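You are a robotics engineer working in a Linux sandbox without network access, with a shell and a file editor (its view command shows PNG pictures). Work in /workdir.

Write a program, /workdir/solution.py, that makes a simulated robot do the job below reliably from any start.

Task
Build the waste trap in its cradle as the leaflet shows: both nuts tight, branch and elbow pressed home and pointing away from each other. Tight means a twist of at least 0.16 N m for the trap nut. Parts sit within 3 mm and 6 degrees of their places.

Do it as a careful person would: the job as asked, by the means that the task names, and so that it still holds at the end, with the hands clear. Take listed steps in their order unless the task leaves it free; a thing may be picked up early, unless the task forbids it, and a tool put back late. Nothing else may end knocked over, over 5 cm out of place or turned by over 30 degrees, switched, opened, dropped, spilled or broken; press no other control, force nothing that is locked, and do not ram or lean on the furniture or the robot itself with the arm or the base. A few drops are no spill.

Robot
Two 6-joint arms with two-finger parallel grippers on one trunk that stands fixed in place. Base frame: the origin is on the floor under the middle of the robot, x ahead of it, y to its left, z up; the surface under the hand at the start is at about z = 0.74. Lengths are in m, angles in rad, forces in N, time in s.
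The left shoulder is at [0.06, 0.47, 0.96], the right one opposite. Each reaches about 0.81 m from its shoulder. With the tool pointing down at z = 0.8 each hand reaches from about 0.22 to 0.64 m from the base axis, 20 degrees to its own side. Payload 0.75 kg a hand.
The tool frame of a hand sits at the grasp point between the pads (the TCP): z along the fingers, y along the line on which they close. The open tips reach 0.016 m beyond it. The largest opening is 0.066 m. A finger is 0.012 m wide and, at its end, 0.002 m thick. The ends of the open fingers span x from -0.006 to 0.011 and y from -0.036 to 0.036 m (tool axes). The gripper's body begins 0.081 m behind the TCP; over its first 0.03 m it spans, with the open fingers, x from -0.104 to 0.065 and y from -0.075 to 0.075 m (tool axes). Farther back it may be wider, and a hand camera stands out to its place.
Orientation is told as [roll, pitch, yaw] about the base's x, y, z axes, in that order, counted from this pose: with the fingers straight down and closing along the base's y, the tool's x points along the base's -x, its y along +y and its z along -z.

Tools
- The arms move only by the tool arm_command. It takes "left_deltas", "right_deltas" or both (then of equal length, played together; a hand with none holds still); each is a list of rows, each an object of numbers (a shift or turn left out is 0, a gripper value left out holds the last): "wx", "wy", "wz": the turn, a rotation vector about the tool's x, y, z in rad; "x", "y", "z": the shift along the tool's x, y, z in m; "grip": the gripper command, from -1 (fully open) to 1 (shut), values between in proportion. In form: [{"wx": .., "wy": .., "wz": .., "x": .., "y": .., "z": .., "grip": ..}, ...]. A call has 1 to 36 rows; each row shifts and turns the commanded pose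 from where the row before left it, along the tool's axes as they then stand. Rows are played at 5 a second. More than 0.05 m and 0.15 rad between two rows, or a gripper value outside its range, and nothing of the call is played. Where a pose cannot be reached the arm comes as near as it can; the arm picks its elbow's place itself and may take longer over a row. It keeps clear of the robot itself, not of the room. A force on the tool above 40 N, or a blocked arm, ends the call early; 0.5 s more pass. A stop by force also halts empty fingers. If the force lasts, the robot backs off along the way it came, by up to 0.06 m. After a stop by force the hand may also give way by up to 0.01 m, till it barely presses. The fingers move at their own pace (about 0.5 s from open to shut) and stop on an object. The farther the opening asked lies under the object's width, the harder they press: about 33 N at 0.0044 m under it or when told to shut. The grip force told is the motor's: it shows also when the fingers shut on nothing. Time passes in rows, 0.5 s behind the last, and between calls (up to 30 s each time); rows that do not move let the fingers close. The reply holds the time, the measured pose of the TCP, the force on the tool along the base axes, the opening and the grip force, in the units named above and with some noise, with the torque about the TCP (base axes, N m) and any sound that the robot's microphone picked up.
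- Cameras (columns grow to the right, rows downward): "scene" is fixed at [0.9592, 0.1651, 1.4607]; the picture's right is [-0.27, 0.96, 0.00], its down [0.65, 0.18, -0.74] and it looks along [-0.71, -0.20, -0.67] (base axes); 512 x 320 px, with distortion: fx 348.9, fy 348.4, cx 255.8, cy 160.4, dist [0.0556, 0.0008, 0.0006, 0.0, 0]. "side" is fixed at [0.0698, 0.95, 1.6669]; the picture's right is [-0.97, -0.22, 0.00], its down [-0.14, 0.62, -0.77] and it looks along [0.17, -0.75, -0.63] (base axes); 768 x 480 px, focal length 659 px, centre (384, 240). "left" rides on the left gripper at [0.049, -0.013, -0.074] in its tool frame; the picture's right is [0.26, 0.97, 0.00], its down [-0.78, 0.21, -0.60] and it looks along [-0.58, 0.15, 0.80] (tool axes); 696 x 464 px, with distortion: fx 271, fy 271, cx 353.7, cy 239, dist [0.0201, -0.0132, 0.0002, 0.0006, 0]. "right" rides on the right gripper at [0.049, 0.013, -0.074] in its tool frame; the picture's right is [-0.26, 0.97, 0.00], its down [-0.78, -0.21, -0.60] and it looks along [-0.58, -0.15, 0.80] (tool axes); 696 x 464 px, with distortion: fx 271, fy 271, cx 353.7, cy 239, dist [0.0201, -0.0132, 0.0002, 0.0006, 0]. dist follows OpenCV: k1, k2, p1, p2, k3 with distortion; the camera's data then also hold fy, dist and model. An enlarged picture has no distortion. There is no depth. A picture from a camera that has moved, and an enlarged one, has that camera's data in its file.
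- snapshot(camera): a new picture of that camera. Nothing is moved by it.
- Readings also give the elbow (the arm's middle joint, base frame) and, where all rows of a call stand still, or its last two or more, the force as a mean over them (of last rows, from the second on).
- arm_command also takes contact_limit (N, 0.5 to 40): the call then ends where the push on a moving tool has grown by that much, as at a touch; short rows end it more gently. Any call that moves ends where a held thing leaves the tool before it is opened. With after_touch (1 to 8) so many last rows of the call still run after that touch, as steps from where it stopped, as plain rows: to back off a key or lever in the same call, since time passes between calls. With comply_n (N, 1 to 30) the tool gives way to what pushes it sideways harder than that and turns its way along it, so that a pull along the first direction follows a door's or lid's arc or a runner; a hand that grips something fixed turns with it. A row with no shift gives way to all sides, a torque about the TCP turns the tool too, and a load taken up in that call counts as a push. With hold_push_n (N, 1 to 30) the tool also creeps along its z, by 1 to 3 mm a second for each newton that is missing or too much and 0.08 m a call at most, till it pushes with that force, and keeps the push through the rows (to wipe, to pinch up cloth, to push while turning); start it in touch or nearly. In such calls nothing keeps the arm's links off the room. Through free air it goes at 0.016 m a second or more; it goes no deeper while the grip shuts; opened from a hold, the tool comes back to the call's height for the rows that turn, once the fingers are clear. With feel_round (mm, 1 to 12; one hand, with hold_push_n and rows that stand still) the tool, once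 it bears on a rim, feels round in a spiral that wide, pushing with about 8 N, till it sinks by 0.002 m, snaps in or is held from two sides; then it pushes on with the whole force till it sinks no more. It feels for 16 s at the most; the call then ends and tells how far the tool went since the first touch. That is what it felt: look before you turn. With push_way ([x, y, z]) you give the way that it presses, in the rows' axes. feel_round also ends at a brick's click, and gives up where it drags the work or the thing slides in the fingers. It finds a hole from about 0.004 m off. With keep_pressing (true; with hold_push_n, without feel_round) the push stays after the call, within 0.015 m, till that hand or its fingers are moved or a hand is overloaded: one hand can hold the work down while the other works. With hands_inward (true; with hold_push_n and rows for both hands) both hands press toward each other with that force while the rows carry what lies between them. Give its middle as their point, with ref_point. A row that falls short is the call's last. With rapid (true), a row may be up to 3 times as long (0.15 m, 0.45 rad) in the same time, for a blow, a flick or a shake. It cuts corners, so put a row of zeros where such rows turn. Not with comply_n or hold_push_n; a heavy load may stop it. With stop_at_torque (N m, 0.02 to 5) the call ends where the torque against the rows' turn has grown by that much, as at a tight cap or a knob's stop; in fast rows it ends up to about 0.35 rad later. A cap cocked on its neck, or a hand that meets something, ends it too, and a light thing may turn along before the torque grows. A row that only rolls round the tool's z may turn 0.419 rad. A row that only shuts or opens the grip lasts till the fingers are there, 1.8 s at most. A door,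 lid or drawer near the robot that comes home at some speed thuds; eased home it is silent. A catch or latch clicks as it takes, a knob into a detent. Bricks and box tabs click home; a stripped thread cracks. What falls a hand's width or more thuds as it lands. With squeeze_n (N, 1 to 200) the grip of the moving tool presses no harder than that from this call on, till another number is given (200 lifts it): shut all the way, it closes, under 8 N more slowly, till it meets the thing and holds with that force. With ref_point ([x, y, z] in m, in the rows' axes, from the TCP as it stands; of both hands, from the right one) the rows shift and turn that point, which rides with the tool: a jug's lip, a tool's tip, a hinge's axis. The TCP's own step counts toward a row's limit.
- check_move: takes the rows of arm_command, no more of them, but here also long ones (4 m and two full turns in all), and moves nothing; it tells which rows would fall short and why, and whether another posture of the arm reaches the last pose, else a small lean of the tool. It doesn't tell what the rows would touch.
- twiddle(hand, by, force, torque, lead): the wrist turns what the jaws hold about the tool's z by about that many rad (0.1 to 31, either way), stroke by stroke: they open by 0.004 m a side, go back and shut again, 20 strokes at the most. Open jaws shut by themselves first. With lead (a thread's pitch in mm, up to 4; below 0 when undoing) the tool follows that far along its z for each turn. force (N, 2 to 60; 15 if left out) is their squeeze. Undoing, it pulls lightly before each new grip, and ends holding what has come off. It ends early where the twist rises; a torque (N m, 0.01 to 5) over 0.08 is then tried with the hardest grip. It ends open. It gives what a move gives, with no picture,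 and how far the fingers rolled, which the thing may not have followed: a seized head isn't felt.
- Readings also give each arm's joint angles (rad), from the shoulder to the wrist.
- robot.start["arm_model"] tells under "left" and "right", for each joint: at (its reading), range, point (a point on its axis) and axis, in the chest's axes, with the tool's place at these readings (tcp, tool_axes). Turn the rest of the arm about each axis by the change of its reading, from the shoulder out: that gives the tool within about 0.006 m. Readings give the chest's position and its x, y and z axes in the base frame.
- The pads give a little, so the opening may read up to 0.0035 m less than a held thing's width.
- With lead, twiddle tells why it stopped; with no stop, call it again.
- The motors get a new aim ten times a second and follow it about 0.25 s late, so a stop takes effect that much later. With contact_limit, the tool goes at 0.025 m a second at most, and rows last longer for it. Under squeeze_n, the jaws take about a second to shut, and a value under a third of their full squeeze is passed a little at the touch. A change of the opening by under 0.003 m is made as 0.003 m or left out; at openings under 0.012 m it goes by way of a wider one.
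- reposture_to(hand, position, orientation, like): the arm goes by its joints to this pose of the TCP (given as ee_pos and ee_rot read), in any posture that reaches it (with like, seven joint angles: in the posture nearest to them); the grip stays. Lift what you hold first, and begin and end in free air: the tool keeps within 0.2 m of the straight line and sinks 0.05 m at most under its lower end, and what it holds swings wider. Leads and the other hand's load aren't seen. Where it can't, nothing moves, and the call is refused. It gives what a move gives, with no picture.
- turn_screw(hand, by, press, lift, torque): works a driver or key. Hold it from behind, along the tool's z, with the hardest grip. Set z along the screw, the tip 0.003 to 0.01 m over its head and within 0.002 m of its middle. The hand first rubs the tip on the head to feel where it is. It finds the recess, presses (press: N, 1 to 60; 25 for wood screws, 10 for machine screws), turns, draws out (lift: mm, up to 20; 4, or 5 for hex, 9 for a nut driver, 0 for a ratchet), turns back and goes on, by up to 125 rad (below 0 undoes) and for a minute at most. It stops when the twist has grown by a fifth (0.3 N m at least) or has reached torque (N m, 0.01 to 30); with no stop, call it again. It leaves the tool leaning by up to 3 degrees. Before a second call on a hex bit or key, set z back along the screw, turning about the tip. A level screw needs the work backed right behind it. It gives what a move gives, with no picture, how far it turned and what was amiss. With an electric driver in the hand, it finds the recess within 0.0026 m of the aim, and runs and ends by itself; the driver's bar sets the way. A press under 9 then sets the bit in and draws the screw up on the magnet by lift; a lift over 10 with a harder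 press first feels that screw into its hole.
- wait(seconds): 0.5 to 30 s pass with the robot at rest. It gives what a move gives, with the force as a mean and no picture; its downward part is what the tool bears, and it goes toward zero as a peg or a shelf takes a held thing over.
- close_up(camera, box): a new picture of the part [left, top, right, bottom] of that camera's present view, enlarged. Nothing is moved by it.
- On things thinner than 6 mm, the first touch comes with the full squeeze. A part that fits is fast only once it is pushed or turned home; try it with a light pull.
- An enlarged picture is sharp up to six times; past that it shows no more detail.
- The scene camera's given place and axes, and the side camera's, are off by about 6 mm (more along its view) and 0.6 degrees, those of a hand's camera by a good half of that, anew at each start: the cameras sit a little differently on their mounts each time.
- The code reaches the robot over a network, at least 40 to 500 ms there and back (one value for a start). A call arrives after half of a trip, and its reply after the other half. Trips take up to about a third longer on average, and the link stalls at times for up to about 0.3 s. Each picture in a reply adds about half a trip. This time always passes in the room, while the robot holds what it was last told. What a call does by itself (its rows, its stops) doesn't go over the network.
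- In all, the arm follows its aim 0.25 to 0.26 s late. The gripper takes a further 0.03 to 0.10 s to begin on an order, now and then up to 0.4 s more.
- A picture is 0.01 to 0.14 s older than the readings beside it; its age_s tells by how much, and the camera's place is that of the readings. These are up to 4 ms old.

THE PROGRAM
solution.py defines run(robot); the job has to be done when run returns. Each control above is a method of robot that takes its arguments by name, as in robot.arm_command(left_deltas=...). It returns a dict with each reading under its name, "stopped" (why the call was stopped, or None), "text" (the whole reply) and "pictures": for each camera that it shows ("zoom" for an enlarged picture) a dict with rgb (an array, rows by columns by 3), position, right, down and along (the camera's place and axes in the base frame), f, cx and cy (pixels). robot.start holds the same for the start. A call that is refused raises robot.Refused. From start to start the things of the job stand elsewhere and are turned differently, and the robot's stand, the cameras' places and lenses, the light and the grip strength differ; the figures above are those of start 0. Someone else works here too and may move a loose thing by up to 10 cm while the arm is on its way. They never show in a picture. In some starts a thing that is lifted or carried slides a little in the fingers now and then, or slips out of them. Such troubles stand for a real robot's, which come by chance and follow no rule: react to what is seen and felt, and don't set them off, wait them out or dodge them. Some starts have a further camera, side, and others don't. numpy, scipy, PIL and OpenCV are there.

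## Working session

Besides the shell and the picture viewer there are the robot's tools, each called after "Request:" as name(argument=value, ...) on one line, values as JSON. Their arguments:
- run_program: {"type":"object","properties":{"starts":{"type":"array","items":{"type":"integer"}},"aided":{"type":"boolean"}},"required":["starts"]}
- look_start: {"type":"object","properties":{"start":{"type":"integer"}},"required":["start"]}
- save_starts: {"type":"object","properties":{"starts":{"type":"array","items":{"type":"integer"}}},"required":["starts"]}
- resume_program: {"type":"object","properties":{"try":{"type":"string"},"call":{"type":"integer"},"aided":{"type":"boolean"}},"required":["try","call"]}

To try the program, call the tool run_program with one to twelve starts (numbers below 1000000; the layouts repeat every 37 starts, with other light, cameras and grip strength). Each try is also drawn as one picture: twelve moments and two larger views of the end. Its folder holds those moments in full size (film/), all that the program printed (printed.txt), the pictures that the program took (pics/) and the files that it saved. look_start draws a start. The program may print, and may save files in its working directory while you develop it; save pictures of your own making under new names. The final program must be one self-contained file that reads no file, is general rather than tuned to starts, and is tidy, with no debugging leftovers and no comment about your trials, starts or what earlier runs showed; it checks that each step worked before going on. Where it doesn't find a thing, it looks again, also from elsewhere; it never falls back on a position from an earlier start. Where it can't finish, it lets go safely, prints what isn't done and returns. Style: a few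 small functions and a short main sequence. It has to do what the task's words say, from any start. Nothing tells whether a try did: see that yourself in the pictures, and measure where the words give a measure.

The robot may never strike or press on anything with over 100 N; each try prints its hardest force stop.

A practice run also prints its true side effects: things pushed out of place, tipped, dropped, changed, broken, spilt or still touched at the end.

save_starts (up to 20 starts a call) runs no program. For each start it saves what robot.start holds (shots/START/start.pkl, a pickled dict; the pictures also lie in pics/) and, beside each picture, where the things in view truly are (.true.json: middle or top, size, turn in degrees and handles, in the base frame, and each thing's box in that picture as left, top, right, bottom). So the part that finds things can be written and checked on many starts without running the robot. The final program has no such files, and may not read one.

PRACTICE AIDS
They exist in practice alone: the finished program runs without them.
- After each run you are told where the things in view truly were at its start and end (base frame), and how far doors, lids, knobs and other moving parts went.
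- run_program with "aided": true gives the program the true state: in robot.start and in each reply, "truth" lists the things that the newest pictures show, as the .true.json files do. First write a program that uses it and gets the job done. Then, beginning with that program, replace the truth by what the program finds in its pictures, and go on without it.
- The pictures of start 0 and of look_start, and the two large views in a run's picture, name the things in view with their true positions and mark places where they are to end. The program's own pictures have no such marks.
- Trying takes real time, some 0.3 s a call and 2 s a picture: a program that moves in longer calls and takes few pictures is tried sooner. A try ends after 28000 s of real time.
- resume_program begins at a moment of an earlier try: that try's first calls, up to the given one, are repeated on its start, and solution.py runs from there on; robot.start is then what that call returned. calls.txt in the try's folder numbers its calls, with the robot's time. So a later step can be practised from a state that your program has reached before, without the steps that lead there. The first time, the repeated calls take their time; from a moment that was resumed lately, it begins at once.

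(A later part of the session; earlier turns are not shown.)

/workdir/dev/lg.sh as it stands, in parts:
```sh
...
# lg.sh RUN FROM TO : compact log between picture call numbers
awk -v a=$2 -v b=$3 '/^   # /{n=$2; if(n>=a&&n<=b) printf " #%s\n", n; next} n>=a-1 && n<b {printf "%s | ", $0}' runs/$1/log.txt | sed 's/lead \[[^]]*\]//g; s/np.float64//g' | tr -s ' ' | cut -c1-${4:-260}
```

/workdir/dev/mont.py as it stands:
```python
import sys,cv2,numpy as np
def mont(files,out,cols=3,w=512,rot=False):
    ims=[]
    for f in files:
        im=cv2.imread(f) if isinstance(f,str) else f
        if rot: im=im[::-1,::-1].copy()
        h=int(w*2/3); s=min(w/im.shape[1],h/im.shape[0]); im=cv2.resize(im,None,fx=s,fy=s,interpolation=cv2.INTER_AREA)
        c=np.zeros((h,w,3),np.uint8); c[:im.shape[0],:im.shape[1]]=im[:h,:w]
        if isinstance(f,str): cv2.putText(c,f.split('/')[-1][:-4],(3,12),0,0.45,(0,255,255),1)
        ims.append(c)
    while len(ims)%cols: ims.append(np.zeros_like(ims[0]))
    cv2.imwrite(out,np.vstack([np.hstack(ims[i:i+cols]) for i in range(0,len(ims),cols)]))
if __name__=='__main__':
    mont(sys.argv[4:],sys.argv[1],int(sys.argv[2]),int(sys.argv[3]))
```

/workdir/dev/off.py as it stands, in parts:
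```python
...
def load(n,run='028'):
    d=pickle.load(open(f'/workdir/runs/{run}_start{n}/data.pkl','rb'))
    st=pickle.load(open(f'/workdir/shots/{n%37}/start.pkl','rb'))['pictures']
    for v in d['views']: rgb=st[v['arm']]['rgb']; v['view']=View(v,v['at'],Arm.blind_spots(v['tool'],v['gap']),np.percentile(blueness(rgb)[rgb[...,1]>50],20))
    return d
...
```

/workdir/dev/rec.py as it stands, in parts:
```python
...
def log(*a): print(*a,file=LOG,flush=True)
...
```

```bash
cd /workdir && sed -n 838,1160p runs/041_start30/log.txt | grep -v "^   #" | sed 's/lead \[[^]]*\]//g; s/np.float64//g' | tr -s ' ' | cut -c1-150 | grep -v "^ miss\|^ base\|^ load" | head -150
```

```text
== state 672 nut
plan branch left cost 1.3 pitch 52 lean 36 [ 0. 0. 12.] 1
relook branch True 0.75 [-1.3 0.55 -0.51] [240.81 358.84 780.05]
plan branch left cost 1.3 pitch 52 lean 36 [ 0. 0. 12.] 1
plan branch left cost 1.3 pitch 52 lean 36 [ 0. 0. 12.] 1
relook branch True 0.70 [ 0.78 -0.71 0.6 ] [241.6 358.13 780.65]
relook branch True 0.75 [-0.46 -0.13 -0.78] [241.13 358. 779.87]
relook branch True 0.79 [ 0.75 0.42 -0.92] [241.88 358.42 778.95]
shut t 990.5 tcp [226.12 372.74 787.02] F [5.0, -1.5, 7.8] M [0.06, 0.11, -0.12] gap 0.0469 33.4 
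carry 0 0.16410334682223812 1 lean 53 yaw 151
FOLLOW 0.73 [ 0.69 -1.57 0.32] [-1.08 0.12 0.18]
lower [-0.7 1.16 21.16] [ 1. -7. 7. -3. -5. 8.] tip 0.0
lower [-0.09 0.13 1.15] [ 1. -11. 12. -5. -7. 10.] tip 0.0
lower [ 0.14 0.21 -4.72] [ 1. -21. 9. -7. -4. 8.] tip 0.1
down t 1004.8 tcp [405.21 100.3 943.47] F [-0.5, 0.8, 2.4] M [0.07, 0.2, -0.17] gap 0.0469 33.1 
ROUTE [-21.95 -21.95 -21.95 -20.1 -9.55 -12.18 -11.31]
FOLLOW 0.53 [-0.91 -0.18 2.74] [-0.25 -0.27 0.28]
SEAT branch 0.70 [-0.8 -0.87] short 0.2 [-0.22 0.31] yaw 54.2
swing branch left -54 of -54 pitch -0 -3.5 [ 0. 0. 12.]
ROUTE [-6.5 -6.5 -6.5 -4.04 -4.29 -4.33 -6. ]
relook branch True 0.65 [0.41 0.09 0.28] [388.84 106.74 953.53]
relook branch True 0.68 [-0.47 0.29 -1.01] [388.37 107.02 952.52]
relook branch True 0.76 [ 0.09 -0.56 0.93] [388.46 106.46 953.46]
relook branch True 0.74 [-0.03 -0.18 -0.02] [388.43 106.28 953.44]
shut t 1033.3 tcp [404.33 97.45 938.69] F [2.2, -1.6, 0.0] M [0.24, 0.13, 0.0] gap 0.0465 33.1 
relook branch True 0.76 [ 0.41 0.35 -0.01] [402.35 113.77 953.43]
twisted -0.1 t 1035.8 tcp [403.12 95.03 938.7 ] F [-12.9, 14.6, -0.3] M [-0.13, -0.29, 0.01] gap 0.0465 32.7 
poke left pitch -0 0.1
ROUTE [-5.89 -5.89 -5.89 -4.56 -3.72 -5.46 -4.73]
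relook branch False 0.23 [-2.64 7.55 32.2 ] [399.71 121.33 985.63]
relook branch False 0.25 [-21.16 17.86 21.6 ] [381.18 131.63 975.03]
TROUBLE branch it is no longer where it was
FOLLOW 0.59 [-0.55 2.99 4.9 ] [-0.4 -0.48 -0.93]
SEAT branch 0.15 [ 11.07 -17.1 ] short -8.3 [-4.33 4.85] yaw -125.1
FOLLOW 0.65 [-0.59 -0.35 3.93] [ 0.11 -0.15 -1.02]
SEAT branch 0.20 [-0.57 2.65] short 26.4 [ 2.64 -2.3 ] yaw -91.8
FOLLOW 0.51 [2.52 3.29 1.46] [-0.02 -0.05 0.01]
SEAT branch 0.21 [ -4.56 -16.96] short 6.8 [2.77 6.66] yaw 157.5
identify False [0.21 0.17 0.78] [('branch', (0.1)), ('branch', (0.1)), ('branch', (0.1)), ('elbow', (0.0))]
identify True [0.21 0.17 0.78] [('branch', (0.63)), ('branch', (0.63)), ('branch', (0.63)), ('branch', (0.63))]
plan branch left cost 2.2 pitch 52 lean 42 [ 0. 0. 12.] 1
relook branch True 0.69 [-1.55 0.04 1.15] [213.92 165.48 780.2 ]
plan branch left cost 1.9 pitch 52 lean 41 [ 0. 0. 12.] 1
plan branch left cost 1.9 pitch 52 lean 41 [ 0. 0. 12.] 1
relook branch True 0.67 [-0.26 0.43 -1.07] [213.66 165.91 779.13]
relook branch True 0.69 [ 0.31 -0.03 -0.75] [213.96 165.88 778.38]
relook branch True 0.70 [-0.25 0.43 0.1 ] [213.71 166.31 778.48]
shut t 1118.9 tcp [196.34 178.86 786.11] F [3.0, -2.2, 3.8] M [-0.03, -0.06, -0.07] gap 0.0469 33.3 
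STOP None ["left hand out of reach, approached as far as the arm can: row 1 (row 1: the arm would meet the robot's body; short by 0.023 m and 0.017 ra
carry 0 0.31878020919559713 1 lean 53 yaw -179
ROUTE [-37.24 -18.85 -11.35 -8.77 -6.12 -3.04 -9.74]
FOLLOW 0.73 [-1.77 -4.13 -1.64] [-0.96 0.12 -0.1 ]
lower [ 1.91 3.9 22.17] [ -0. -47. 5. -5. -5. 9.] tip 0.0
lower [0.58 0.54 0.45] [-3. -5. -3. -3. 1. 3.] tip 0.2
lower [ 1.18 -0.53 -2.06] [ -2. -21. 6. -6. -3. 7.] tip 0.3
lower [-0.52 0.13 -4.51] [ 1. -21. 7. -10. -1. 5.] tip 0.2
down t 1135.6 tcp [404.9 100.97 944.49] F [-3.7, 2.1, 2.8] M [-0.03, 0.28, -0.13] gap 0.0469 33.1 
ROUTE [-19.91 -19.91 -19.91 -23.94 -6.45 -7.58 -5.76]
FOLLOW 0.54 [-0.6 2.07 5.27] [-0.06 -0.62 -0.79]
SEAT branch 0.71 [-1.24 -0.23] short 0.0 [-0.33 0.2 ] yaw 89.5
swing branch left -89 of -89 pitch -0 -3.5 [ 0. 0. 12.]
ROUTE [-6.75 -6.75 -6.75 -4.22 -4.44 -5.19 -7.61]
relook branch True 0.63 [-0.45 -0.29 0.3 ] [385.3 96.55 953.4 ]
relook branch True 0.70 [ 0.41 0.52 -1.32] [385.71 97.07 952.08]
relook branch True 0.73 [-0.15 -0.71 0.95] [385.56 96.36 953.03]
shut t 1164.3 tcp [405.14 98.08 936.15] F [-4.1, 5.5, 3.2] M [-0.2, -0.06, 0.01] gap 0.0465 33.0 
relook branch True 0.76 [ 0.4 1.64 -0.02] [402.33 114.6 953. ]
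twisted 0.2 t 1167.9 tcp [403.9 95.3 936.16] F [15.4, -15.7, 4.4] M [0.28, 0.07, 0.03] gap 0.0465 32.2 
poke left pitch -0 0.0
ROUTE [-5.28 -5.28 -5.28 -3.93 -3.8 -4.98 -2.77]
relook branch False 0.24 [4.84 2.33 4.43] [407.17 116.93 957.43]
relook branch False 0.22 [4.94 2.27 4.97] [407.27 116.87 957.98]
TROUBLE branch it is no longer where it was
FOLLOW 0.58 [-1.35 4.9 4.69] [-0.5 -0.5 -0.37]
SEAT branch 0.18 [ 9.78 -13.42] short -6.8 [-3.43 -0.19] yaw 146.5
FOLLOW 0.67 [ 0.37 -3.3 2.91] [ 0.29 -0. -0.25]
SEAT branch 0.21 [-2.71 0.55] short 29.2 [ 3.8 -1.36] yaw -88.7
FOLLOW 0.55 [ 2.19 -0.72 1.93] [0.06 0.07 0. ]
SEAT branch 0.22 [-3.66 -8.35] short -7.9 [-0.19 -6.73] yaw -10.6
identify False [0.2 0.16 0.78] [('branch', (0.08)), ('branch', (0.08)), ('elbow', (0.07)), ('elbow', (0.07))]
identify True [0.2 0.16 0.78] [('branch', (0.65)), ('branch', (0.65)), ('branch', (0.65)), ('branch', (0.65))]
plan branch right cost 2.8 pitch -45 lean 44 [ 0. 0. 57.] 1
relook branch True 0.63 [-0.48 0.92 0.54] [200.92 162.12 790.59]
plan branch right cost 2.9 pitch -45 lean 44 [ 0. 0. 57.] 1
plan branch right cost 2.9 pitch -45 lean 44 [ 0. 0. 57.] 1
relook branch True 0.65 [ 0.57 -0.25 -1.74] [201.5 161.87 788.85]
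STOP None ["right hand out of reach, approached as far as the arm can: row 4 (row 4: the arm would meet the robot's body; short by 0.003 m and 0.0 rad
TROUBLE branch the hand met something
FOLLOW 0.59 [ 0.79 -3.74 -1.46] [-0.5 -0.78 0.69]
SEAT branch 0.15 [ 1.64 -6.8 ] short 27.1 [-4.28 7.16] yaw 37.3
FOLLOW 0.48 [ 0.1 -4.57 -0.14] [ 0.2 -0.41 -0.18]
FOLLOW 0.57 [-0.4 -4.15 3.76] [ 0.21 -0.18 -0.14]
SEAT branch 0.21 [-1.37 -3.07] short 28.4 [2.37 5.39] yaw -88.3
FOLLOW 0.55 [ 0.98 0.56 -2.08] [-0.46 -0.65 0.29]
SEAT branch 0.20 [ -2.2 -14.87] short 6.8 [4.25 2.27] yaw 154.7
plan branch left cost 5.2 pitch -45 lean 46 [ 0. 0. 57.] 1
relook branch True 0.64 [-1.4 2.8 -1.38] [199.94 161.01 787.47]
plan branch left cost 6.0 pitch -45 lean 46 [ 0. 0. 57.] 1
plan branch left cost 6.0 pitch -45 lean 46 [ 0. 0. 57.] 1
relook branch True 0.65 [ 1.37 -2.21 -0.97] [201.32 158.8 786.49]
relook branch True 0.69 [ 0.1 -0.13 0.2 ] [201.42 158.67 786.69]
relook branch True 0.70 [0.37 0.34 0.08] [201.79 159.01 786.78]
shut t 1284.6 tcp [229.01 146.87 787.73] F [6.4, -12.2, -0.9] M [0.14, 0.09, -0.02] gap 0.0508 33.4 
carry 0 0.010222252113259056 1 lean 46 yaw 106
REFUSED it found no way there; nothing moved [0.38 0.12 1.14] [-0.54 -0.81 0.55 -0.83 1.92 -1.62]
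FOLLOW 0.62 [ 0.05 0.4 -0.16] [ 0.09 -0.15 -0.01]
lower [-0.52 0.51 25.37] [-1. -5. 2. -4. -3. 1.] tip 0.0
lower [0.15 0.83 8.51] [ 2. -9. 10. -7. -10. 10.] tip 0.0
lower [ 2.86 1.59 -4.77] [ 2. -26. 6. -7. -9. 6.] tip 2.7
down t 1302.7 tcp [402.9 102.97 984.46] F [-0.9, -1.2, 3.3] M [0.02, -0.29, 0.19] gap 0.0508 32.9 
FOLLOW 0.58 [-0.03 1.69 4.07] [-0.45 -0.35 0.04]
SEAT branch 0.71 [ 0.33 -0.15] short -0.1 [-1.53 0.38] yaw 18.7
swing branch left -19 of -19 pitch -0 -3.5 [ 0. 0. 12.]
ROUTE [-5.82 -5.82 -5.82 -4.39 -4.38 -3.67 -4.21]
relook branch True 0.67 [-0.07 0.45 0.58] [396.29 113.84 953.42]
relook branch True 0.69 [ 0.9 0.55 -0.66] [397.19 114.39 952.76]
relook branch True 0.74 [-0.16 -0.33 0.49] [397.03 114.06 953.25]
shut t 1328.8 tcp [403.46 96.95 937.21] F [-2.1, 3.3, 4.3] M [-0.13, 0.05, -0.01] gap 0.0465 32.9 
relook branch True 0.77 [-1. 0.42 -0.77] [401.37 115.4 952.48]
twisted 0.2 t 1330.2 tcp [402.06 96.81 936.2 ] F [8.9, -8.7, 9.4] M [0.09, 0.28, 0.08] gap 0.0465 32.2 
poke left pitch -0 0.0
ROUTE [-6.04 -6.04 -6.04 -5.25 -5.07 -6.98 -6.15]
relook branch False 0.25 [-11.37 20.29 20.39] [390. 135.7 972.86]
relook branch False 0.23 [ 2.55 -34.34 -1.63] [403.93 81.06 950.85]
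TROUBLE branch it is no longer where it was
FOLLOW 0.46 [0.04 4.73 4.94] [-0.41 -0.17 0.14]
FOLLOW 0.43 [-0.98 6.83 4.76] [-0.24 -0.2 0.06]
SEAT branch 0.22 [-0.72 2.49] short 1.8 [-1.67 -4.48] yaw -84.0
FOLLOW 0.69 [-0.37 1.07 4.17] [-0.26 0.13 -0.39]
SEAT branch 0.25 [2.38 0.09] short -1.5 [-4.3 0.51] yaw 171.0
FOLLOW 0.47 [1.49 5.04 3.89] [-0.11 0.04 0.02]
FOLLOW 0.54 [1.63 5.81 4.13] [-0.12 0.12 0.03]
SEAT branch 0.18 [-5.48 0.15] short 23.6 [ 2.34 -1.49] yaw -8.4
relook elbow True 0.77 [ 0.69 -4.46 -1.06] [ 346.97 -178.32 782.26]
identify False [ 0.33 -0.36 0.78] [('elbow', (0.02)), ('elbow', (0.01)), ('branch', (0.0)), ('branch', (0.0))]
identify True [ 0.33 -0.36 0.78] [('elbow', (0.37)), ('elbow', (0.36)), ('elbow', (0.36)), ('elbow', (0.35))]
identify False [ 0.29 -0.38 0.78] [('branch', (0.0)), ('branch', (0.0)), ('branch', (0.0)), ('elbow', (0.0))]
identify True [ 0.29 -0.38 0.78] [('elbow', (0.24)), ('elbow', (0.22)), ('elbow', (0.22)), ('elbow', (0.21))]
identify False [ 0.23 -0.37 0.78] [('elbow', (0.01)), ('elbow', (0.0)), ('elbow', (0.0)), ('branch', (0.0))]
identify True [ 0.23 -0.37 0.78] [('elbow', (0.31)), ('elbow', (0.28)), ('elbow', (0.28)), ('elbow', (0.26))]
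identify False [ 0.22 -0.39 0.78] [('branch', (0.01)), ('branch', (0.0)), ('elbow', (0.0)), ('elbow', (0.0))]
identify True [ 0.22 -0.39 0.78] [('elbow', (0.31)), ('elbow', (0.3)), ('elbow', (0.29)), ('elbow', (0.28))]
identify False [0.18 0.07 0.78] [('branch', (0.02)), ('branch', (0.02)), ('branch', (0.01)), ('elbow', (0.0))]
identify True [0.18 0.07 0.78] [('elbow', (0.12)), ('elbow', (0.11)), ('elbow', (0.11)), ('elbow', (0.11))]
identify False [ 0.16 -0.01 0.78] [('branch', (0.05)), ('branch', (0.05)), ('branch', (0.0)), ('elbow', (0.0))]
identify True [ 0.16 -0.01 0.78] [('branch', (0.07)), ('branch', (0.07)), ('branch', (0.07)), ('branch', (0.06))]
relook elbow True 0.77 [1.92 0.29 0.53] [ 348.89 -178.03 782.79]
relook elbow True 0.72 [-0.67 1.15 0.56] [ 348.22 -176.88 783.34]
identify False [ 0.18 -0.35 0.78] [('elbow', (0.05)), ('branch', (0.01)), ('branch', (0.01)), ('elbow', (0.0))]
identify True [ 0.18 -0.35 0.78] [('elbow', (0.16)), ('elbow', (0.14)), ('elbow', (0.14)), ('elbow', (0.12))]
```

```bash
cd /workdir && sed -n 247,345p runs/041_start10/log.txt | sed 's/lead \[[^]]*\]//g; s/np.float64//g' | tr -s ' ' | cut -c1-130 | awk '/^ # /{printf " #%s\n",$2; next}{printf "%s | ",$0}' | cut -c1-330
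```

```text
== state 231 washer | plan washer left cost 4.7 pitch 30 lean 30 [-22.1 -3.3 14.44] 1 | relook washer True 0.85 [-1.58 -1.6 1.07] [388.36 -99.83 771.63] |  #235
 #236
identify False [ 0.38 -0.22 0.78] [('elbow', (0.15)), ('nut', (0.1)), ('nut', (0.1)), ('branch', (0.05))] | identify True [ 0.38 -0.22 0.78] [('nut', (0.4)), ('nut', (0.4)), ('nut', (0.4)), ('nut', (0.39))] |  #237
plan washer left cost 4.4 pitch 30 lean 30 [-22.1 -3.3 14.44] 1 | plan washer left cost 4.4 pitch 30 lean 30 [-22.1 -3.3 14.44] 1 | relook washer True 0.93 [ 2.01 -2.01 1.15] [ 390.37 -101.84 772.77] |  #242
relook washer True 0.94 [ 0.97 0.94 -0.41] [ 391.35 -100.9 772.36] |  #244
relook washer True 0.92 [-0.61 -0.74 0.91] [ 390.73 -101.64 773.27] |  #246
 miss [-1. 0.46 3.28] | relook washer True 0.93 [ 0.39 0.99 -1.38] [ 391.12 -100.66 771.89] |  #248
 miss [ 3.91 -1.39 2.94] | relook washer True 0.92 [-0.21 -0.6 0.39] [ 390.9 -101.26 772.28] |  #250
 miss [-1.62 0.6 -1.05] | relook washer True 0.92 [-0.07 0.39 -0.5 ] [ 390.83 -100.88 771.79] |  #252
 miss [-1.55 1.34 -0.1 ] | shut t 329.8 tcp [ 367.23 -101.01 789.3 ] F [-2.7, 5.8, -0.1] M [0.31, 0.11, -0.09] gap 0.0026 33.2  |  load 0.93 gap 0.0026 [ 0.12 -0.53 -2.43] [-2.01 -1.4 ] |  #255
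carry 0 0.0 1 lean 31 yaw 30 | FOLLOW 0.59 [-1.84 -0.42 1.1 ] [0.2 0.1 0.13] |  #259
 load 0.91 gap 0.0026 [-0.2 0.17 0.32] [-0.38 -0.23] |  base 0.84 [ 2.04 -3.12 1.88] [-0.11 -0.04] |  #260
lower [-1.88 2.65 22.21] [-0. -3. -2. -1. -3. 0.] tip 0.0 |  load 0.92 gap 0.0026 [ 0.05 -0.12 -0.27] [-0.01 0.06] |  base 0.81 [ 2.99 -2.91 1.3 ] [-0.25 -0.14] |  #262
lower [-1.36 -0.85 5.43] [ 3. -8. 0. -8. -4. 10.] tip 0.0 |  load 0.92 gap 0.0026 [-0. 0.01 -0.03] [-0.16 0.13] |  base 0.80 [ 2.79 -3.27 1.47] [-0.09 -0.29] |  #264
lower [0.21 0.41 3.53] [ 3. -29. 5. -8. -9. 10.] tip 0.0 |  load 0.92 gap 0.0026 [ 0.01 -0.01 -0.05] [-0.43 0.27] |  base 0.73 [-1.2 -2.32 3.06] [-2.83 0.08] |  #266
lower [ 3.91 -1.32 -1.59] [ 3. -29. 11. -5. -16. -0.] tip 0.0 |  load 0.92 gap 0.0026 [-0.1 -0. -0.08] [ 0.74 -0.89] |  base 0.71 [ 3.29 -3.61 2.48] [ 1.69 -0.58] |  #268
lower [-4.81 2.95 0.51] [ -4. -29. -14. 4. -1. -9.] tip 0.0 |  load 0.90 gap 0.0026 [-0.08 0.13 0.24] [-0.13 -0.31] |  base 0.81 [ 2.82 -3.48 0.07] [ 1.98 -1.04] |  #270
lower [ 0.08 -0.55 16.5 ] [ 4. -29. -8. -7. -6. 5.] tip 0.0 |  load 0.90 gap 0.0026 [ 0.15 -0.14 -0.34] [ 0.31 -0.02] |  base 0.88 [ 3.04 -2.73 0.24] [ 0.06 -0.11] |  #272
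lower [-0.64 -0.97 6.85] [ 1. -8. 7. 2. -12. -2.] tip 0.0 |  load 0.91 gap 0.0026 [-0.09 0.08 0.12] [-0.28 -0.29] |  base 0.71 [ 0.3 -1.8 1.72] [-2.03 0.24] |  #274
lower [ 3.12 -0.49 -0.73] [ 1. -29. 0. -4. -5. -1.] tip 0.1 |  load 0.92 gap 0.0026 [-0.37 -0.01 -0.18] [-0.16 -1.17] |  base 0.76 [ 3.94 -3.1 0.33] [ 3.93 -1.87] |  #276
lower [-2.97 2.22 0.14] [ -2. -29. -19. -3. 11. -5.] tip 0.9 |  load 0.91 gap 0.0026 [-0.08 -0. 0.09] [-0.19 0.27] |  base 0.82 [ 1.35 -2.51 0.91] [ 0.06 -0.2 ] |  #278
lower [ 1.03 -2.28 4.4 ] [ 4. -27. -15. -5. -8. 6.] tip 0.0 |  load 0.92 gap 0.0026 [ 0.06 -0.03 -0.1 ] [0.21 0. ] |  base 0.83 [ 1.67 -3.44 1.41] [-0.33 -0.21] |  #280
lower [-0.46 -0.66 3.8 ] [ 5. -27. -1. -2. -3. 4.] tip 0.0 |  load 0.91 gap 0.0026 [-0.02 0.01 0.04] [ 0.17 -0.03] |  base 0.85 [ 0.88 -1.68 1.93] [-1.34 0.85] |  #282
lower [ 1.04 -1.18 0.6 ] [ 3. -27. 11. -1. -19. 6.] tip 0.0 |  load 0.93 gap 0.0026 [-0.08 -0.04 -0.23] [-0.18 0.03] |  base 0.80 [ 2.82 -3.01 0.19] [ 2.51 -1.13] |  #284
lower [-1.56 0.53 -1.55] [ 3. -27. 4. 4. -6. -6.] tip 0.4 |  load 0.92 gap 0.0026 [-0.13 0.1 -0.44] [-1.35 -0.27] |  base 0.81 [ 4.19 -2.25 0.15] [ 2.25 -0.91] |  #286
lower [-1.43 -0.13 -1.8 ] [ 3. -27. 9. -4. -14. 4.] tip 1.4 | down t 357.2 tcp [481.97 -8.9 923.55] F [11.8, -14.2, 4.7] M [0.4, 0.14, -0.01] gap 0.0026 33.1  | FOLLOW 0.68 [-0.47 -0.02 -1.05] [ 0.26 0.2 -0.21] |  #291
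SEAT washer 0.00 [0. 0.] short -1.0 [0. 0.] yaw 0.0 |  #292
FOLLOW 0.67 [-1.2 -0.46 -0.57] [ 0.08 0.4 -0.18] |  #295
SEAT washer 0.00 [0. 0.] short -1.0 [0. 0.] yaw 0.0 |  #296
FOLLOW 0.74 [ 1.09 1.19 -0.57] [0.42 0.07 0. ] |  #299
```

```bash
cd /workdir && sed -n 264,345p runs/041_start3/log.txt | sed 's/lead \[[^]]*\]//g; s/np.float64//g' | tr -s ' ' | cut -c1-160 | awk '/^ # /{printf " #%s\n",$2; next}{printf "%s | ",$0}' | cut -c1-330; ls runs/041_start3 | head -20
```

```text
== state 235 washer |  #239
 #242
 #243
 #246
 #249
 #252
relook branch True 0.76 [-0.27 -1.01 -1.75] [484.7 300.95 772.67] |  #255
relook nut True 0.83 [ 3.23 0.69 -0.18] [484.7 187.6 775.01] |  #256
 #257
relook branch True 0.79 [0.04 0.98 1.51] [484.73 301.93 774.18] |  #260
relook nut True 0.85 [-0.88 1.14 0.9 ] [483.82 188.74 775.91] |  #261
 #262
 #266
 #269
identify False [ 0.64 -0.11 0.78] [('nut', (0.41)), ('nut', (0.41)), ('nut', (0.4)), ('elbow', (0.0))] | identify True [ 0.64 -0.11 0.78] [('nut', (0.35)), ('nut', (0.34)), ('nut', (0.33)), ('nut', (0.31))] |  #270
 #273
identify False [ 0.63 -0.1 0.78] [('nut', (0.63)), ('nut', (0.63)), ('nut', (0.63)), ('branch', (0.32))] |  #274
plan nut right cost 53.5 pitch 45 lean 45 [ 18.13 -16.6 23.25] 1 | relook nut True 0.77 [ 0.44 -1.2 -0.75] [ 629.92 -100.34 773.19] |  #277
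 #278
plan nut right cost 53.6 pitch 45 lean 45 [ 18.13 -16.6 23.25] 1 | plan nut right cost 29.7 pitch 45 lean 45 [ 18.13 -16.6 23.25] 1 | plan nut right cost 29.7 pitch 45 lean 45 [ 18.13 -16.6 23.25] 1 | plan nut right cost 29.7 pitch 45 lean 45 [ 18.13 -16.6 23.25] 1 | plan nut right cost 29.7 pitch 45 lean 45 [ 18.13 -16.6 23.25]
relook nut True 0.83 [-0.6 0.82 -1.21] [629.15 -98.92 771.11] |  #284
relook nut True 0.82 [10.22 11.37 0.72] [639.37 -87.55 771.84] |  #286
 miss [-2.91 0.04 19.05] | relook nut True 0.83 [6.65 4.56 0.57] [646.02 -82.99 772.4 ] |  #288
 miss [-0.84 0.4 8.63] | relook nut True 0.83 [ 4.94 5.18 -0.89] [650.96 -77.81 771.52] |  #290
 miss [-0.73 0.38 8.43] | STOP None ['right hand out of reach, approached as far as the arm can: row 1 (row 1: joint 2 at its end (1 is at the shoulder); short by 0.003 m and 0.0 rad)',  | TROUBLE nut the hand met something | FOLLOW 0.75 [-2.4 -1.49 -0.01] [-0.07 0.03 -0.08] |  #299
SEAT nut 0.37 [16.07 11.6 ] short -19.9 [-8.58 4.09] yaw -0.5 |  #300
FOLLOW 0.72 [-0.25 -1.6 -0.01] [ 0.11 0.09 -0.77] |  #303
SEAT nut 0.25 [-0.86 0.26] short 51.7 [8.28 6.69] yaw -0.7 |  #304
FOLLOW 0.66 [-0.97 -0.24 0.77] [0.11 0.01 0.11] |  #307
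SEAT nut 0.41 [-6.02 4.68] short 58.7 [ 2.22 -5.39] yaw 3.4 |  #308
relook nut True 0.83 [-5.02 -2.61 1.49] [645.94 -80.42 773.01] |  #313
 #314
RELAY 0 [-0.16 0.06 -0.1 ] | TROUBLE nut no hand can get at it | FOLLOW 0.75 [-0.8 -2.05 0.98] [ 0.14 -0.16 -0.38] |  #320
SEAT nut 0.30 [5.95 5.69] short -9.1 [-4.19 -4.48] yaw 1.7 |  #321
FOLLOW 0.72 [ 0.09 -1.21 0.13] [ 0.08 0.19 -0.57] |  #324
calls.txt
film
film.png
log.txt
pics
printed.txt
solution.py
state111.pkl
state146.pkl
state189.pkl
state235.pkl
state34.pkl
v004_bend.jpg
v038_wide.jpg
v039_ident.jpg
v040_ident.jpg
v043_wide.jpg
v044_ident.jpg
v045_ident.jpg
v048_relook.jpg
```

```bash
cd /workdir && R=runs/041_start10; python3 dev/mont.py /tmp/m.png 4 480 $R/v262_sight.jpg $R/v266_sight.jpg $R/v268_sight.jpg $R/v276_sight.jpg $R/v282_sight.jpg $R/v284_sight.jpg $R/v286_sight.jpg $R/v291_follow.jpg
```

```text
(no output)
```

View /tmp/m.png

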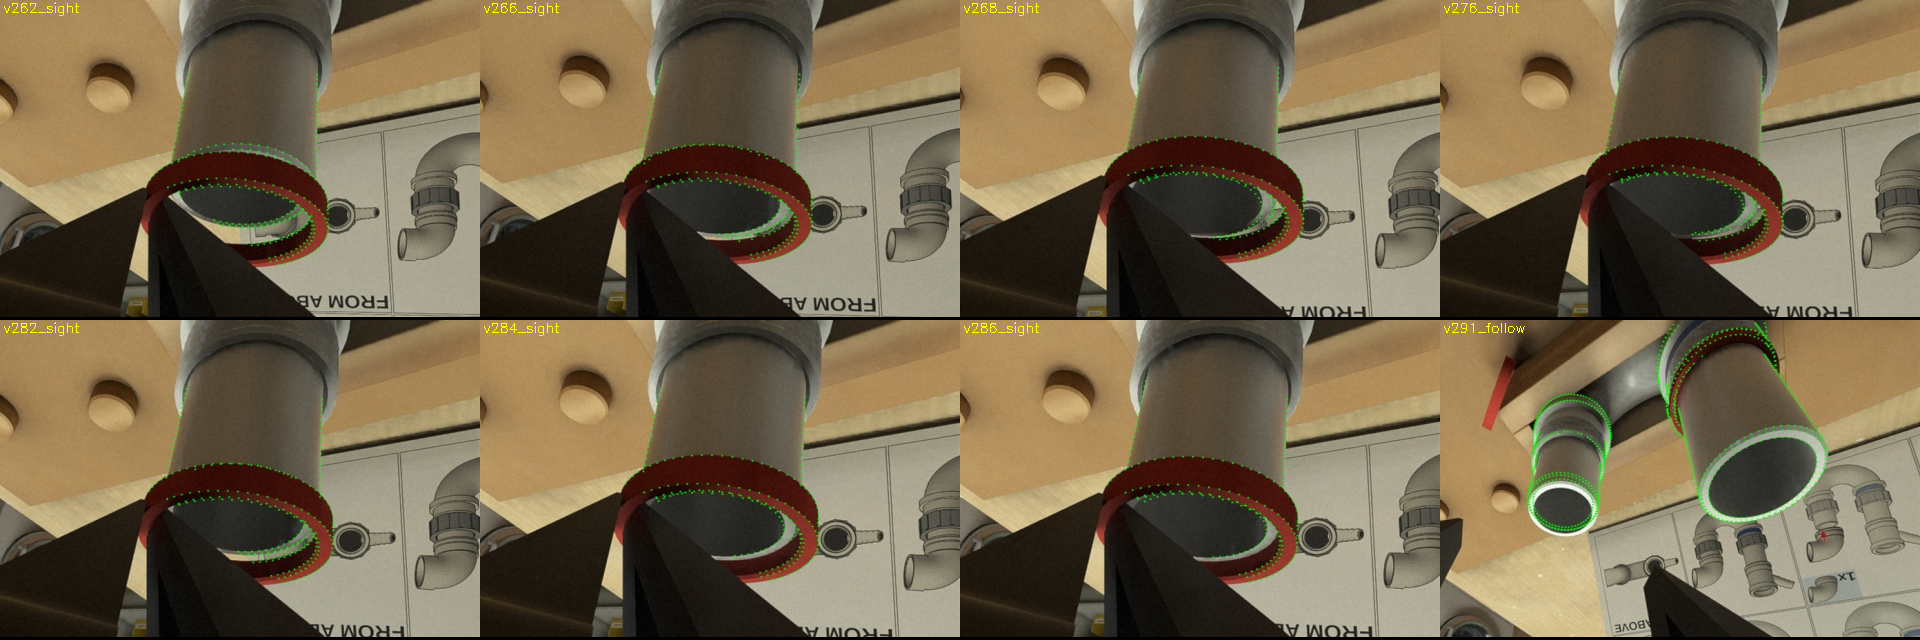

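```bash
cd /workdir && for s in 1 3 4 7 10 12 15 20 23 30; do echo "== $s"; python3 - <<EOF
import re
L=[l.rstrip() for l in open('runs/041_start$s/log.txt')]
part=None; n=0; last=None; lastbase=None
for i,l in enumerate(L):
    if l.startswith('plan '): part=l.split()[1]
    if l.startswith('carry'): n=0; c=l
    if l.startswith('lower'): n+=1; last=l
    if l.startswith('  base'): lastbase=l
    if l.startswith('down') and part=='washer':
        s=next((x for x in L[i:] if x.startswith('SEAT')),'')
        print(n,re.sub(r'\s+',' ',c[c.find('lean'):]+'|'+last[6:last.find(']')+1]+last[last.find('tip'):]+'|'+lastbase[lastbase.rfind('['):]+'|'+l[l.find('F'):l.find('M')]+'|'+s[12:]))
EOF
done
```

```text
== 1
4 lean 7 yaw -150|[ 1.8 0.08 -2.87]tip 0.5|[-0.39 -0.28]|F [9.8, -9.7, 4.8] |0.54 [ 3.44 -0.11] short 65.0 [-10.97 30.86] yaw 5.3
9 lean 15 yaw 90|[-0.66 -0.11 -5.07]tip 1.3|[-0.83 0.54]|F [12.3, -12.7, 6.0] |0.93 [ 3.16 -2.16] short -2.4 [-0.13 -0.36] yaw -0.5
5 lean 6 yaw 120|[ 1.64 -0.52 -5.01]tip 0.6|[ 2.15 -0.92]|F [8.5, 11.1, 3.4] |0.94 [1.74 2.05] short -0.7 [-0.17 -0.16] yaw 3.2
== 3
5 lean 40 yaw -120|[ 0.72 -0.28 -2.22]tip 1.0|[0.27 0.69]|F [10.3, 9.9, 3.7] |0.87 [2.38 1.06] short 0.1 [-0.29 0.03] yaw 0.0
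9 lean 22 yaw -90|[ 0.24 1.18 -2.16]tip 0.6|[ 0.75 -0.46]|F [13.3, 11.0, 7.5] |0.88 [0.6 0.05] short -1.6 [-0.85 -0.8 ] yaw -1.8
== 4
5 lean 9 yaw 0|[ 0.43 0.32 -3.71]tip 0.6|[ 0.3 -0.41]|F [5.2, -6.0, 4.5] |0.89 [ 5.85 -3.94] short -3.1 [ 0.54 -0.39] yaw 0.8
9 lean 17 yaw -120|[ 0.31 0.53 -2.18]tip 0.6|[ 0.17 -0.18]|F [-0.1, 1.0, 0.8] |0.89 [ 3.37 -3.04] short -1.0 [ 0.3 -0.07] yaw 0.6
== 7
4 lean 16 yaw -0|[ 0.21 -0.4 -2.15]tip 0.2|[-0.19 -0.16]|F [4.8, -7.7, 4.1] |0.93 [0.7 1.32] short -0.8 [-0.22 0.13] yaw -0.1
5 lean 7 yaw -0|[-0.55 -0.97 -2.5 ]tip 0.3|[ 1.95 -2.57]|F [5.3, 7.1, 3.1] |0.89 [0.87 1.16] short 34.7 [-10.65 -5.5 ] yaw -0.7
== 10
14 lean 16 yaw 30|[ 0.17 -0.94 -2.6 ]tip 0.0|[ 0.16 -0.15]|F [10.4, -9.9, 6.2] |0.90 [-0.84 0.4 ] short 53.2 [-4.88 -3.75] yaw 0.5
14 lean 31 yaw 30|[-1.43 -0.13 -1.8 ]tip 1.4|[ 2.25 -0.91]|F [11.8, -14.2, 4.7] |0.00 [0. 0.] short -1.0 [0. 0.] yaw 0.0
== 12
19 lean 7 yaw 90|[-0.24 -0.21 -3.37]tip 1.8|[-0.05 0.09]|F [5.6, -3.0, 2.4] |0.90 [ 1.61 -1.66] short 0.2 [-0.21 0.06] yaw 2.1
41 lean 14 yaw -0|[-0.43 0.32 -2.56]tip 0.3|[ 0.03 -0.37]|F [8.0, -8.4, 2.1] |0.90 [ 0.43 -2.62] short -0.4 [-0.4 -0.22] yaw -2.7
== 15
15 lean 30 yaw 150|[-0.38 -0.22 -2.41]tip 0.3|[ 0.36 -0.13]|F [9.9, -10.3, 6.3] |0.86 [-0.69 -0. ] short 66.1 [-8.05 -2.49] yaw 0.2
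5 lean 18 yaw -120|[ 0.01 0.13 -3.49]tip 0.4|[ 0.01 -0.13]|F [8.9, 9.8, 2.8] |0.91 [1.09 1.58] short -0.1 [-0.54 -0.58] yaw -1.3
== 20
3 lean 7 yaw 15|[ 0.14 0.14 -2.11]tip 0.3|[0.1 0.14]|F [5.8, -5.9, 2.7] |0.91 [ 0.3 -0.75] short 0.4 [-0.29 0.34] yaw -0.2
8 lean 7 yaw 120|[ 1.7 0.21 -1.82]tip 0.2|[ 0.53 -0.12]|F [9.2, 11.5, 6.1] |0.90 [2.11 1.45] short -1.1 [-0.41 -0.68] yaw 1.8
== 23
8 lean 32 yaw -15|[-0.23 -0.18 -4.59]tip 0.9|[-0.36 -0.23]|F [9.0, 7.9, 2.1] |0.91 [2.17 2.67] short 1.5 [-0.37 0.1 ] yaw 0.0
8 lean 15 yaw -90|[-0.19 -0.06 -4.22]tip 0.1|[-0.2 -0.08]|F [9.6, 7.1, 3.7] |0.89 [ 3.01 -0.61] short 0.5 [-0.48 -0.71] yaw 0.2
== 30
3 lean 8 yaw 75|[-0.61 0.41 -2.94]tip 0.9|[-0.08 -0.34]|F [9.3, -9.2, 4.2] |0.91 [0.19 0.36] short -1.8 [-0.46 0.37] yaw -0.0
7 lean 2 yaw -30|[-0.4 -0.28 -3.95]tip 0.9|[-0.32 -0.07]|F [14.5, -20.8, 7.3] |0.90 [ 1.08 -2.45] short -1.2 [-0.41 -0.14] yaw -0.3
```

```bash
cd /workdir && R=runs/041_start3; python3 dev/mont.py /tmp/m.png 3 600 shots/3/pics/000_scene.png $R/v277_relook.jpg $R/v284_relook.jpg $R/v286_relook.jpg $R/v288_relook.jpg $R/v290_relook.jpg; ls shots/3 shots/3/pics; python3 -c "
import json,glob
for t in json.load(open(glob.glob('shots/3/pics/*scene.true.json')[0])): print(t if isinstance(t,str) else {k:v for k,v in t.items() if k!='box'})" | cut -c1-200
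```

```text
shots/3:
pics
start.pkl

shots/3/pics:
000_left.json
000_left.png
000_left.true.json
000_right.json
000_right.png
000_right.true.json
000_scene.json
000_scene.png
000_scene.true.json
000_side.json
000_side.png
000_side.true.json
time_s
things
```

View /tmp/m.png

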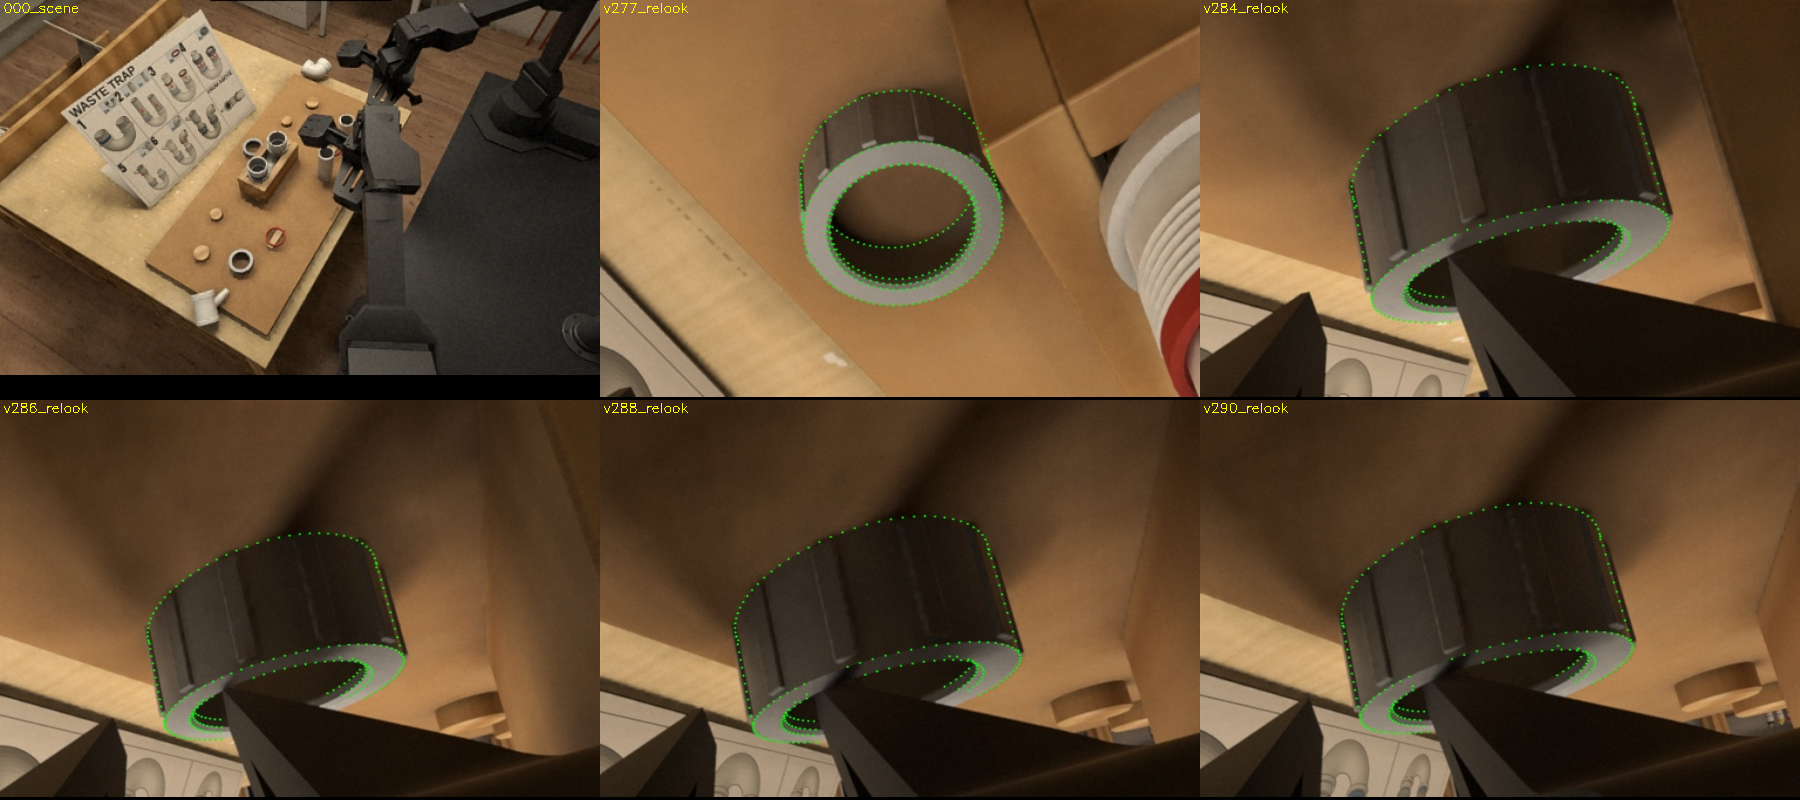

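```bash
cd /workdir && cat dev/offplan.py; python3 - <<'EOF'
import json,glob
for s in range(37):
    T=json.load(open(f'shots/{s}/pics/000_scene.true.json'))['things']
    if s==0: print(T[0])
EOF
```

```text
import os,sys,json,glob,pickle,time
sys.path.insert(0,'/workdir/dev')
for f in sorted(glob.glob('/workdir/src/*.py')): exec(compile(open(f).read(),f,'exec'))
np.set_printoptions(precision=1,suppress=True,linewidth=200)
OUT=[]
def log(*a): OUT.append(' '.join(map(str,a)))
NAMES={LONG_PIPE:'long',SHORT_PIPE:'short',WASHER:'washer',NUT:'nut',BRANCH:'branch',ELBOW:'elbow',BEND:'bend'}
SH={'long pipe':LONG_PIPE,'short pipe':SHORT_PIPE,'sealing washer':WASHER,'trap nut':NUT}
def things(n):
    out={}
    for f in glob.glob(f'/workdir/shots/{n}/pics/*.true.json'):
        for t in json.load(open(f))['things']: out[(t['name'],tuple(t['centre']))]=t
    return list(out.values())
class R: pass
def bench_of(n):
    r=R(); r.start=pickle.load(open(f'/workdir/shots/{n}/start.pkl','rb')); b=Bench(r); ts=things(n)
    B=[t for t in ts if t['name']=='trap bend'][0]; b.bend.at=shift([*B['centre'][:2],RIM])
    for t in ts:
        if t['name'] in SH:
            sh=SH[t['name']]; b.loose.append(Thing(sh,shift(np.subtract(t['centre'],sh.middle))))
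        elif t['name'] in('appliance branch','outlet elbow'):
            sh=BRANCH if 'branch' in t['name'] else ELBOW
            ups=UPS[sh] if sh is BRANCH else UPS[sh][:2] if t['tilt']>110 else UPS[sh][2:]
            R_=turn(Z,rng.uniform(0,6.3))@swing(unit(ups[rng.integers(len(ups))]),Z); T=R_@shift(-sh.middle)
            z=(.74 if t['centre'][2]<.765 else BOARD)-apply(T,sh.skin)[:,2].min()
            b.loose.append(Thing(sh,shift([*t['centre'][:2],z])@T))
    return b,ts
rng=np.random.default_rng(int(os.environ.get('SEED',0)))
UPS={BRANCH:[(-.29,.955,.03),(-.29,-.955,.03)],ELBOW:[(.685,.253,-.683),(.685,-.253,-.683),(.19,.96,-.19),(.19,-.96,-.19)]}
if __name__=='__main__':
  for n in map(int,sys.argv[1:]):
    t0=time.time(); b,ts=bench_of(n); line=[]
    def tr(sh,seat):
        c=sorted([t for t in b.loose if t.shape is sh],key=lambda t:norm(t.middle-apply(seat.base.at,seat.mouth))-((plan(b,t,seat) or Grasp(0,0,0,1,99)).cost<CRAMPED))
        yaw=np.eye(4)
        if c:
            th=c[0]; s=''
            for k in range(3):
                g=plan(b,th,seat)
                if g and (g.cost<CRAMPED or k==2):
                    w=OUT[-1].split(); s+=f'{w[1][:2]}{w[2][0]} {w[4]}/{w[6]}/{w[8]}'; 
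                    yaw=pose((placing(b,g.arm,g.at[None],g.width,seat,(th,))[1][0]@inv(g.at))[:3,:3]); break
                sps=spare_seats(b,th); gs=[plan(b,th,sp) for sp in sps]
                for sp in [sps[np.argmin([g.cost+.5*i if g else np.inf for i,g in enumerate(gs)])]]:
                    g=plan(b,th,sp)
                    if g: w=OUT[-1].split(); th.at=placing(b,g.arm,g.at[None],g.width,sp,(th,))[1][0]@inv(g.at); s+=f'R{w[2][0]}{w[4]}>'; break
                else: s+=f'{NAMES[sh]} FAIL {th.middle*1e3}'; break
            line.append(s); b.loose.remove(th)
        else: line.append('-')
        th=Thing(sh,shift(apply(seat.base.at,seat.mouth)-seat.depth*Z+seat.rest[:3,3])@yaw); b.built.append(th); return th
    def sw(th,angle):
        g=swing_plan(b,th,angle)
        if g: w=OUT[-1].replace('[',' ').split(); line.append(f'[{w[2][0]} {w[3]}:{w[5]}/{w[7]} c{w[8]} z{w[-1][:2]}]'); return g.swing
        line.append('swing FAIL'); return angle
    pipes=[tr(sh,Seat(b.bend,np.array([0,.045*w,0]),.03)) for sh,w in((LONG_PIPE,1),(SHORT_PIPE,-1))]
    for p,L in zip(pipes,(.105,.072)): tr(WASHER,Seat(p,L*Z,L-.03))
    for p,L in zip(pipes,(.105,.072)):
        nut=tr(NUT,Seat(p,L*Z,L-.0475,shift(-.0195*Z))); sw(nut,-240*DEG); nut.at=shift(-.009*Z)@nut.at
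    for p,L,sh,y in zip(pipes,(.105,.072),(BRANCH,ELBOW),(90*DEG,-90*DEG)):
        th=tr(sh,Seat(p,L*Z,.012,turn(Z,y)))
        for k in range(4):
            a=wrap(y-yaw_of(th.at))+1e-6; d=sw(th,a); th.at=th.at@turn(Z,d)
            if abs(a-d)<.01: break
        if sh is BRANCH: g=poke_plan(b,th,.068,.028,.016,th); line.append(OUT[-1] if g else 'poke FAIL')
    print(n,'%.2f %.2f'%tuple(b.bend.at[:2,3]),'|'.join(line[int(os.environ.get('FROM',0)):]),'%.0fs'%(time.time()-t0),flush=True)
{'name': 'long pipe', 'centre': [0.421, 0.192, 0.81], 'size': [0.04, 0.04, 0.105], 'yaw': -56.0, 'tilt': 0, 'foot_top_z': [0.758, 0.863], 'box': [322, 196, 346, 238]}
```

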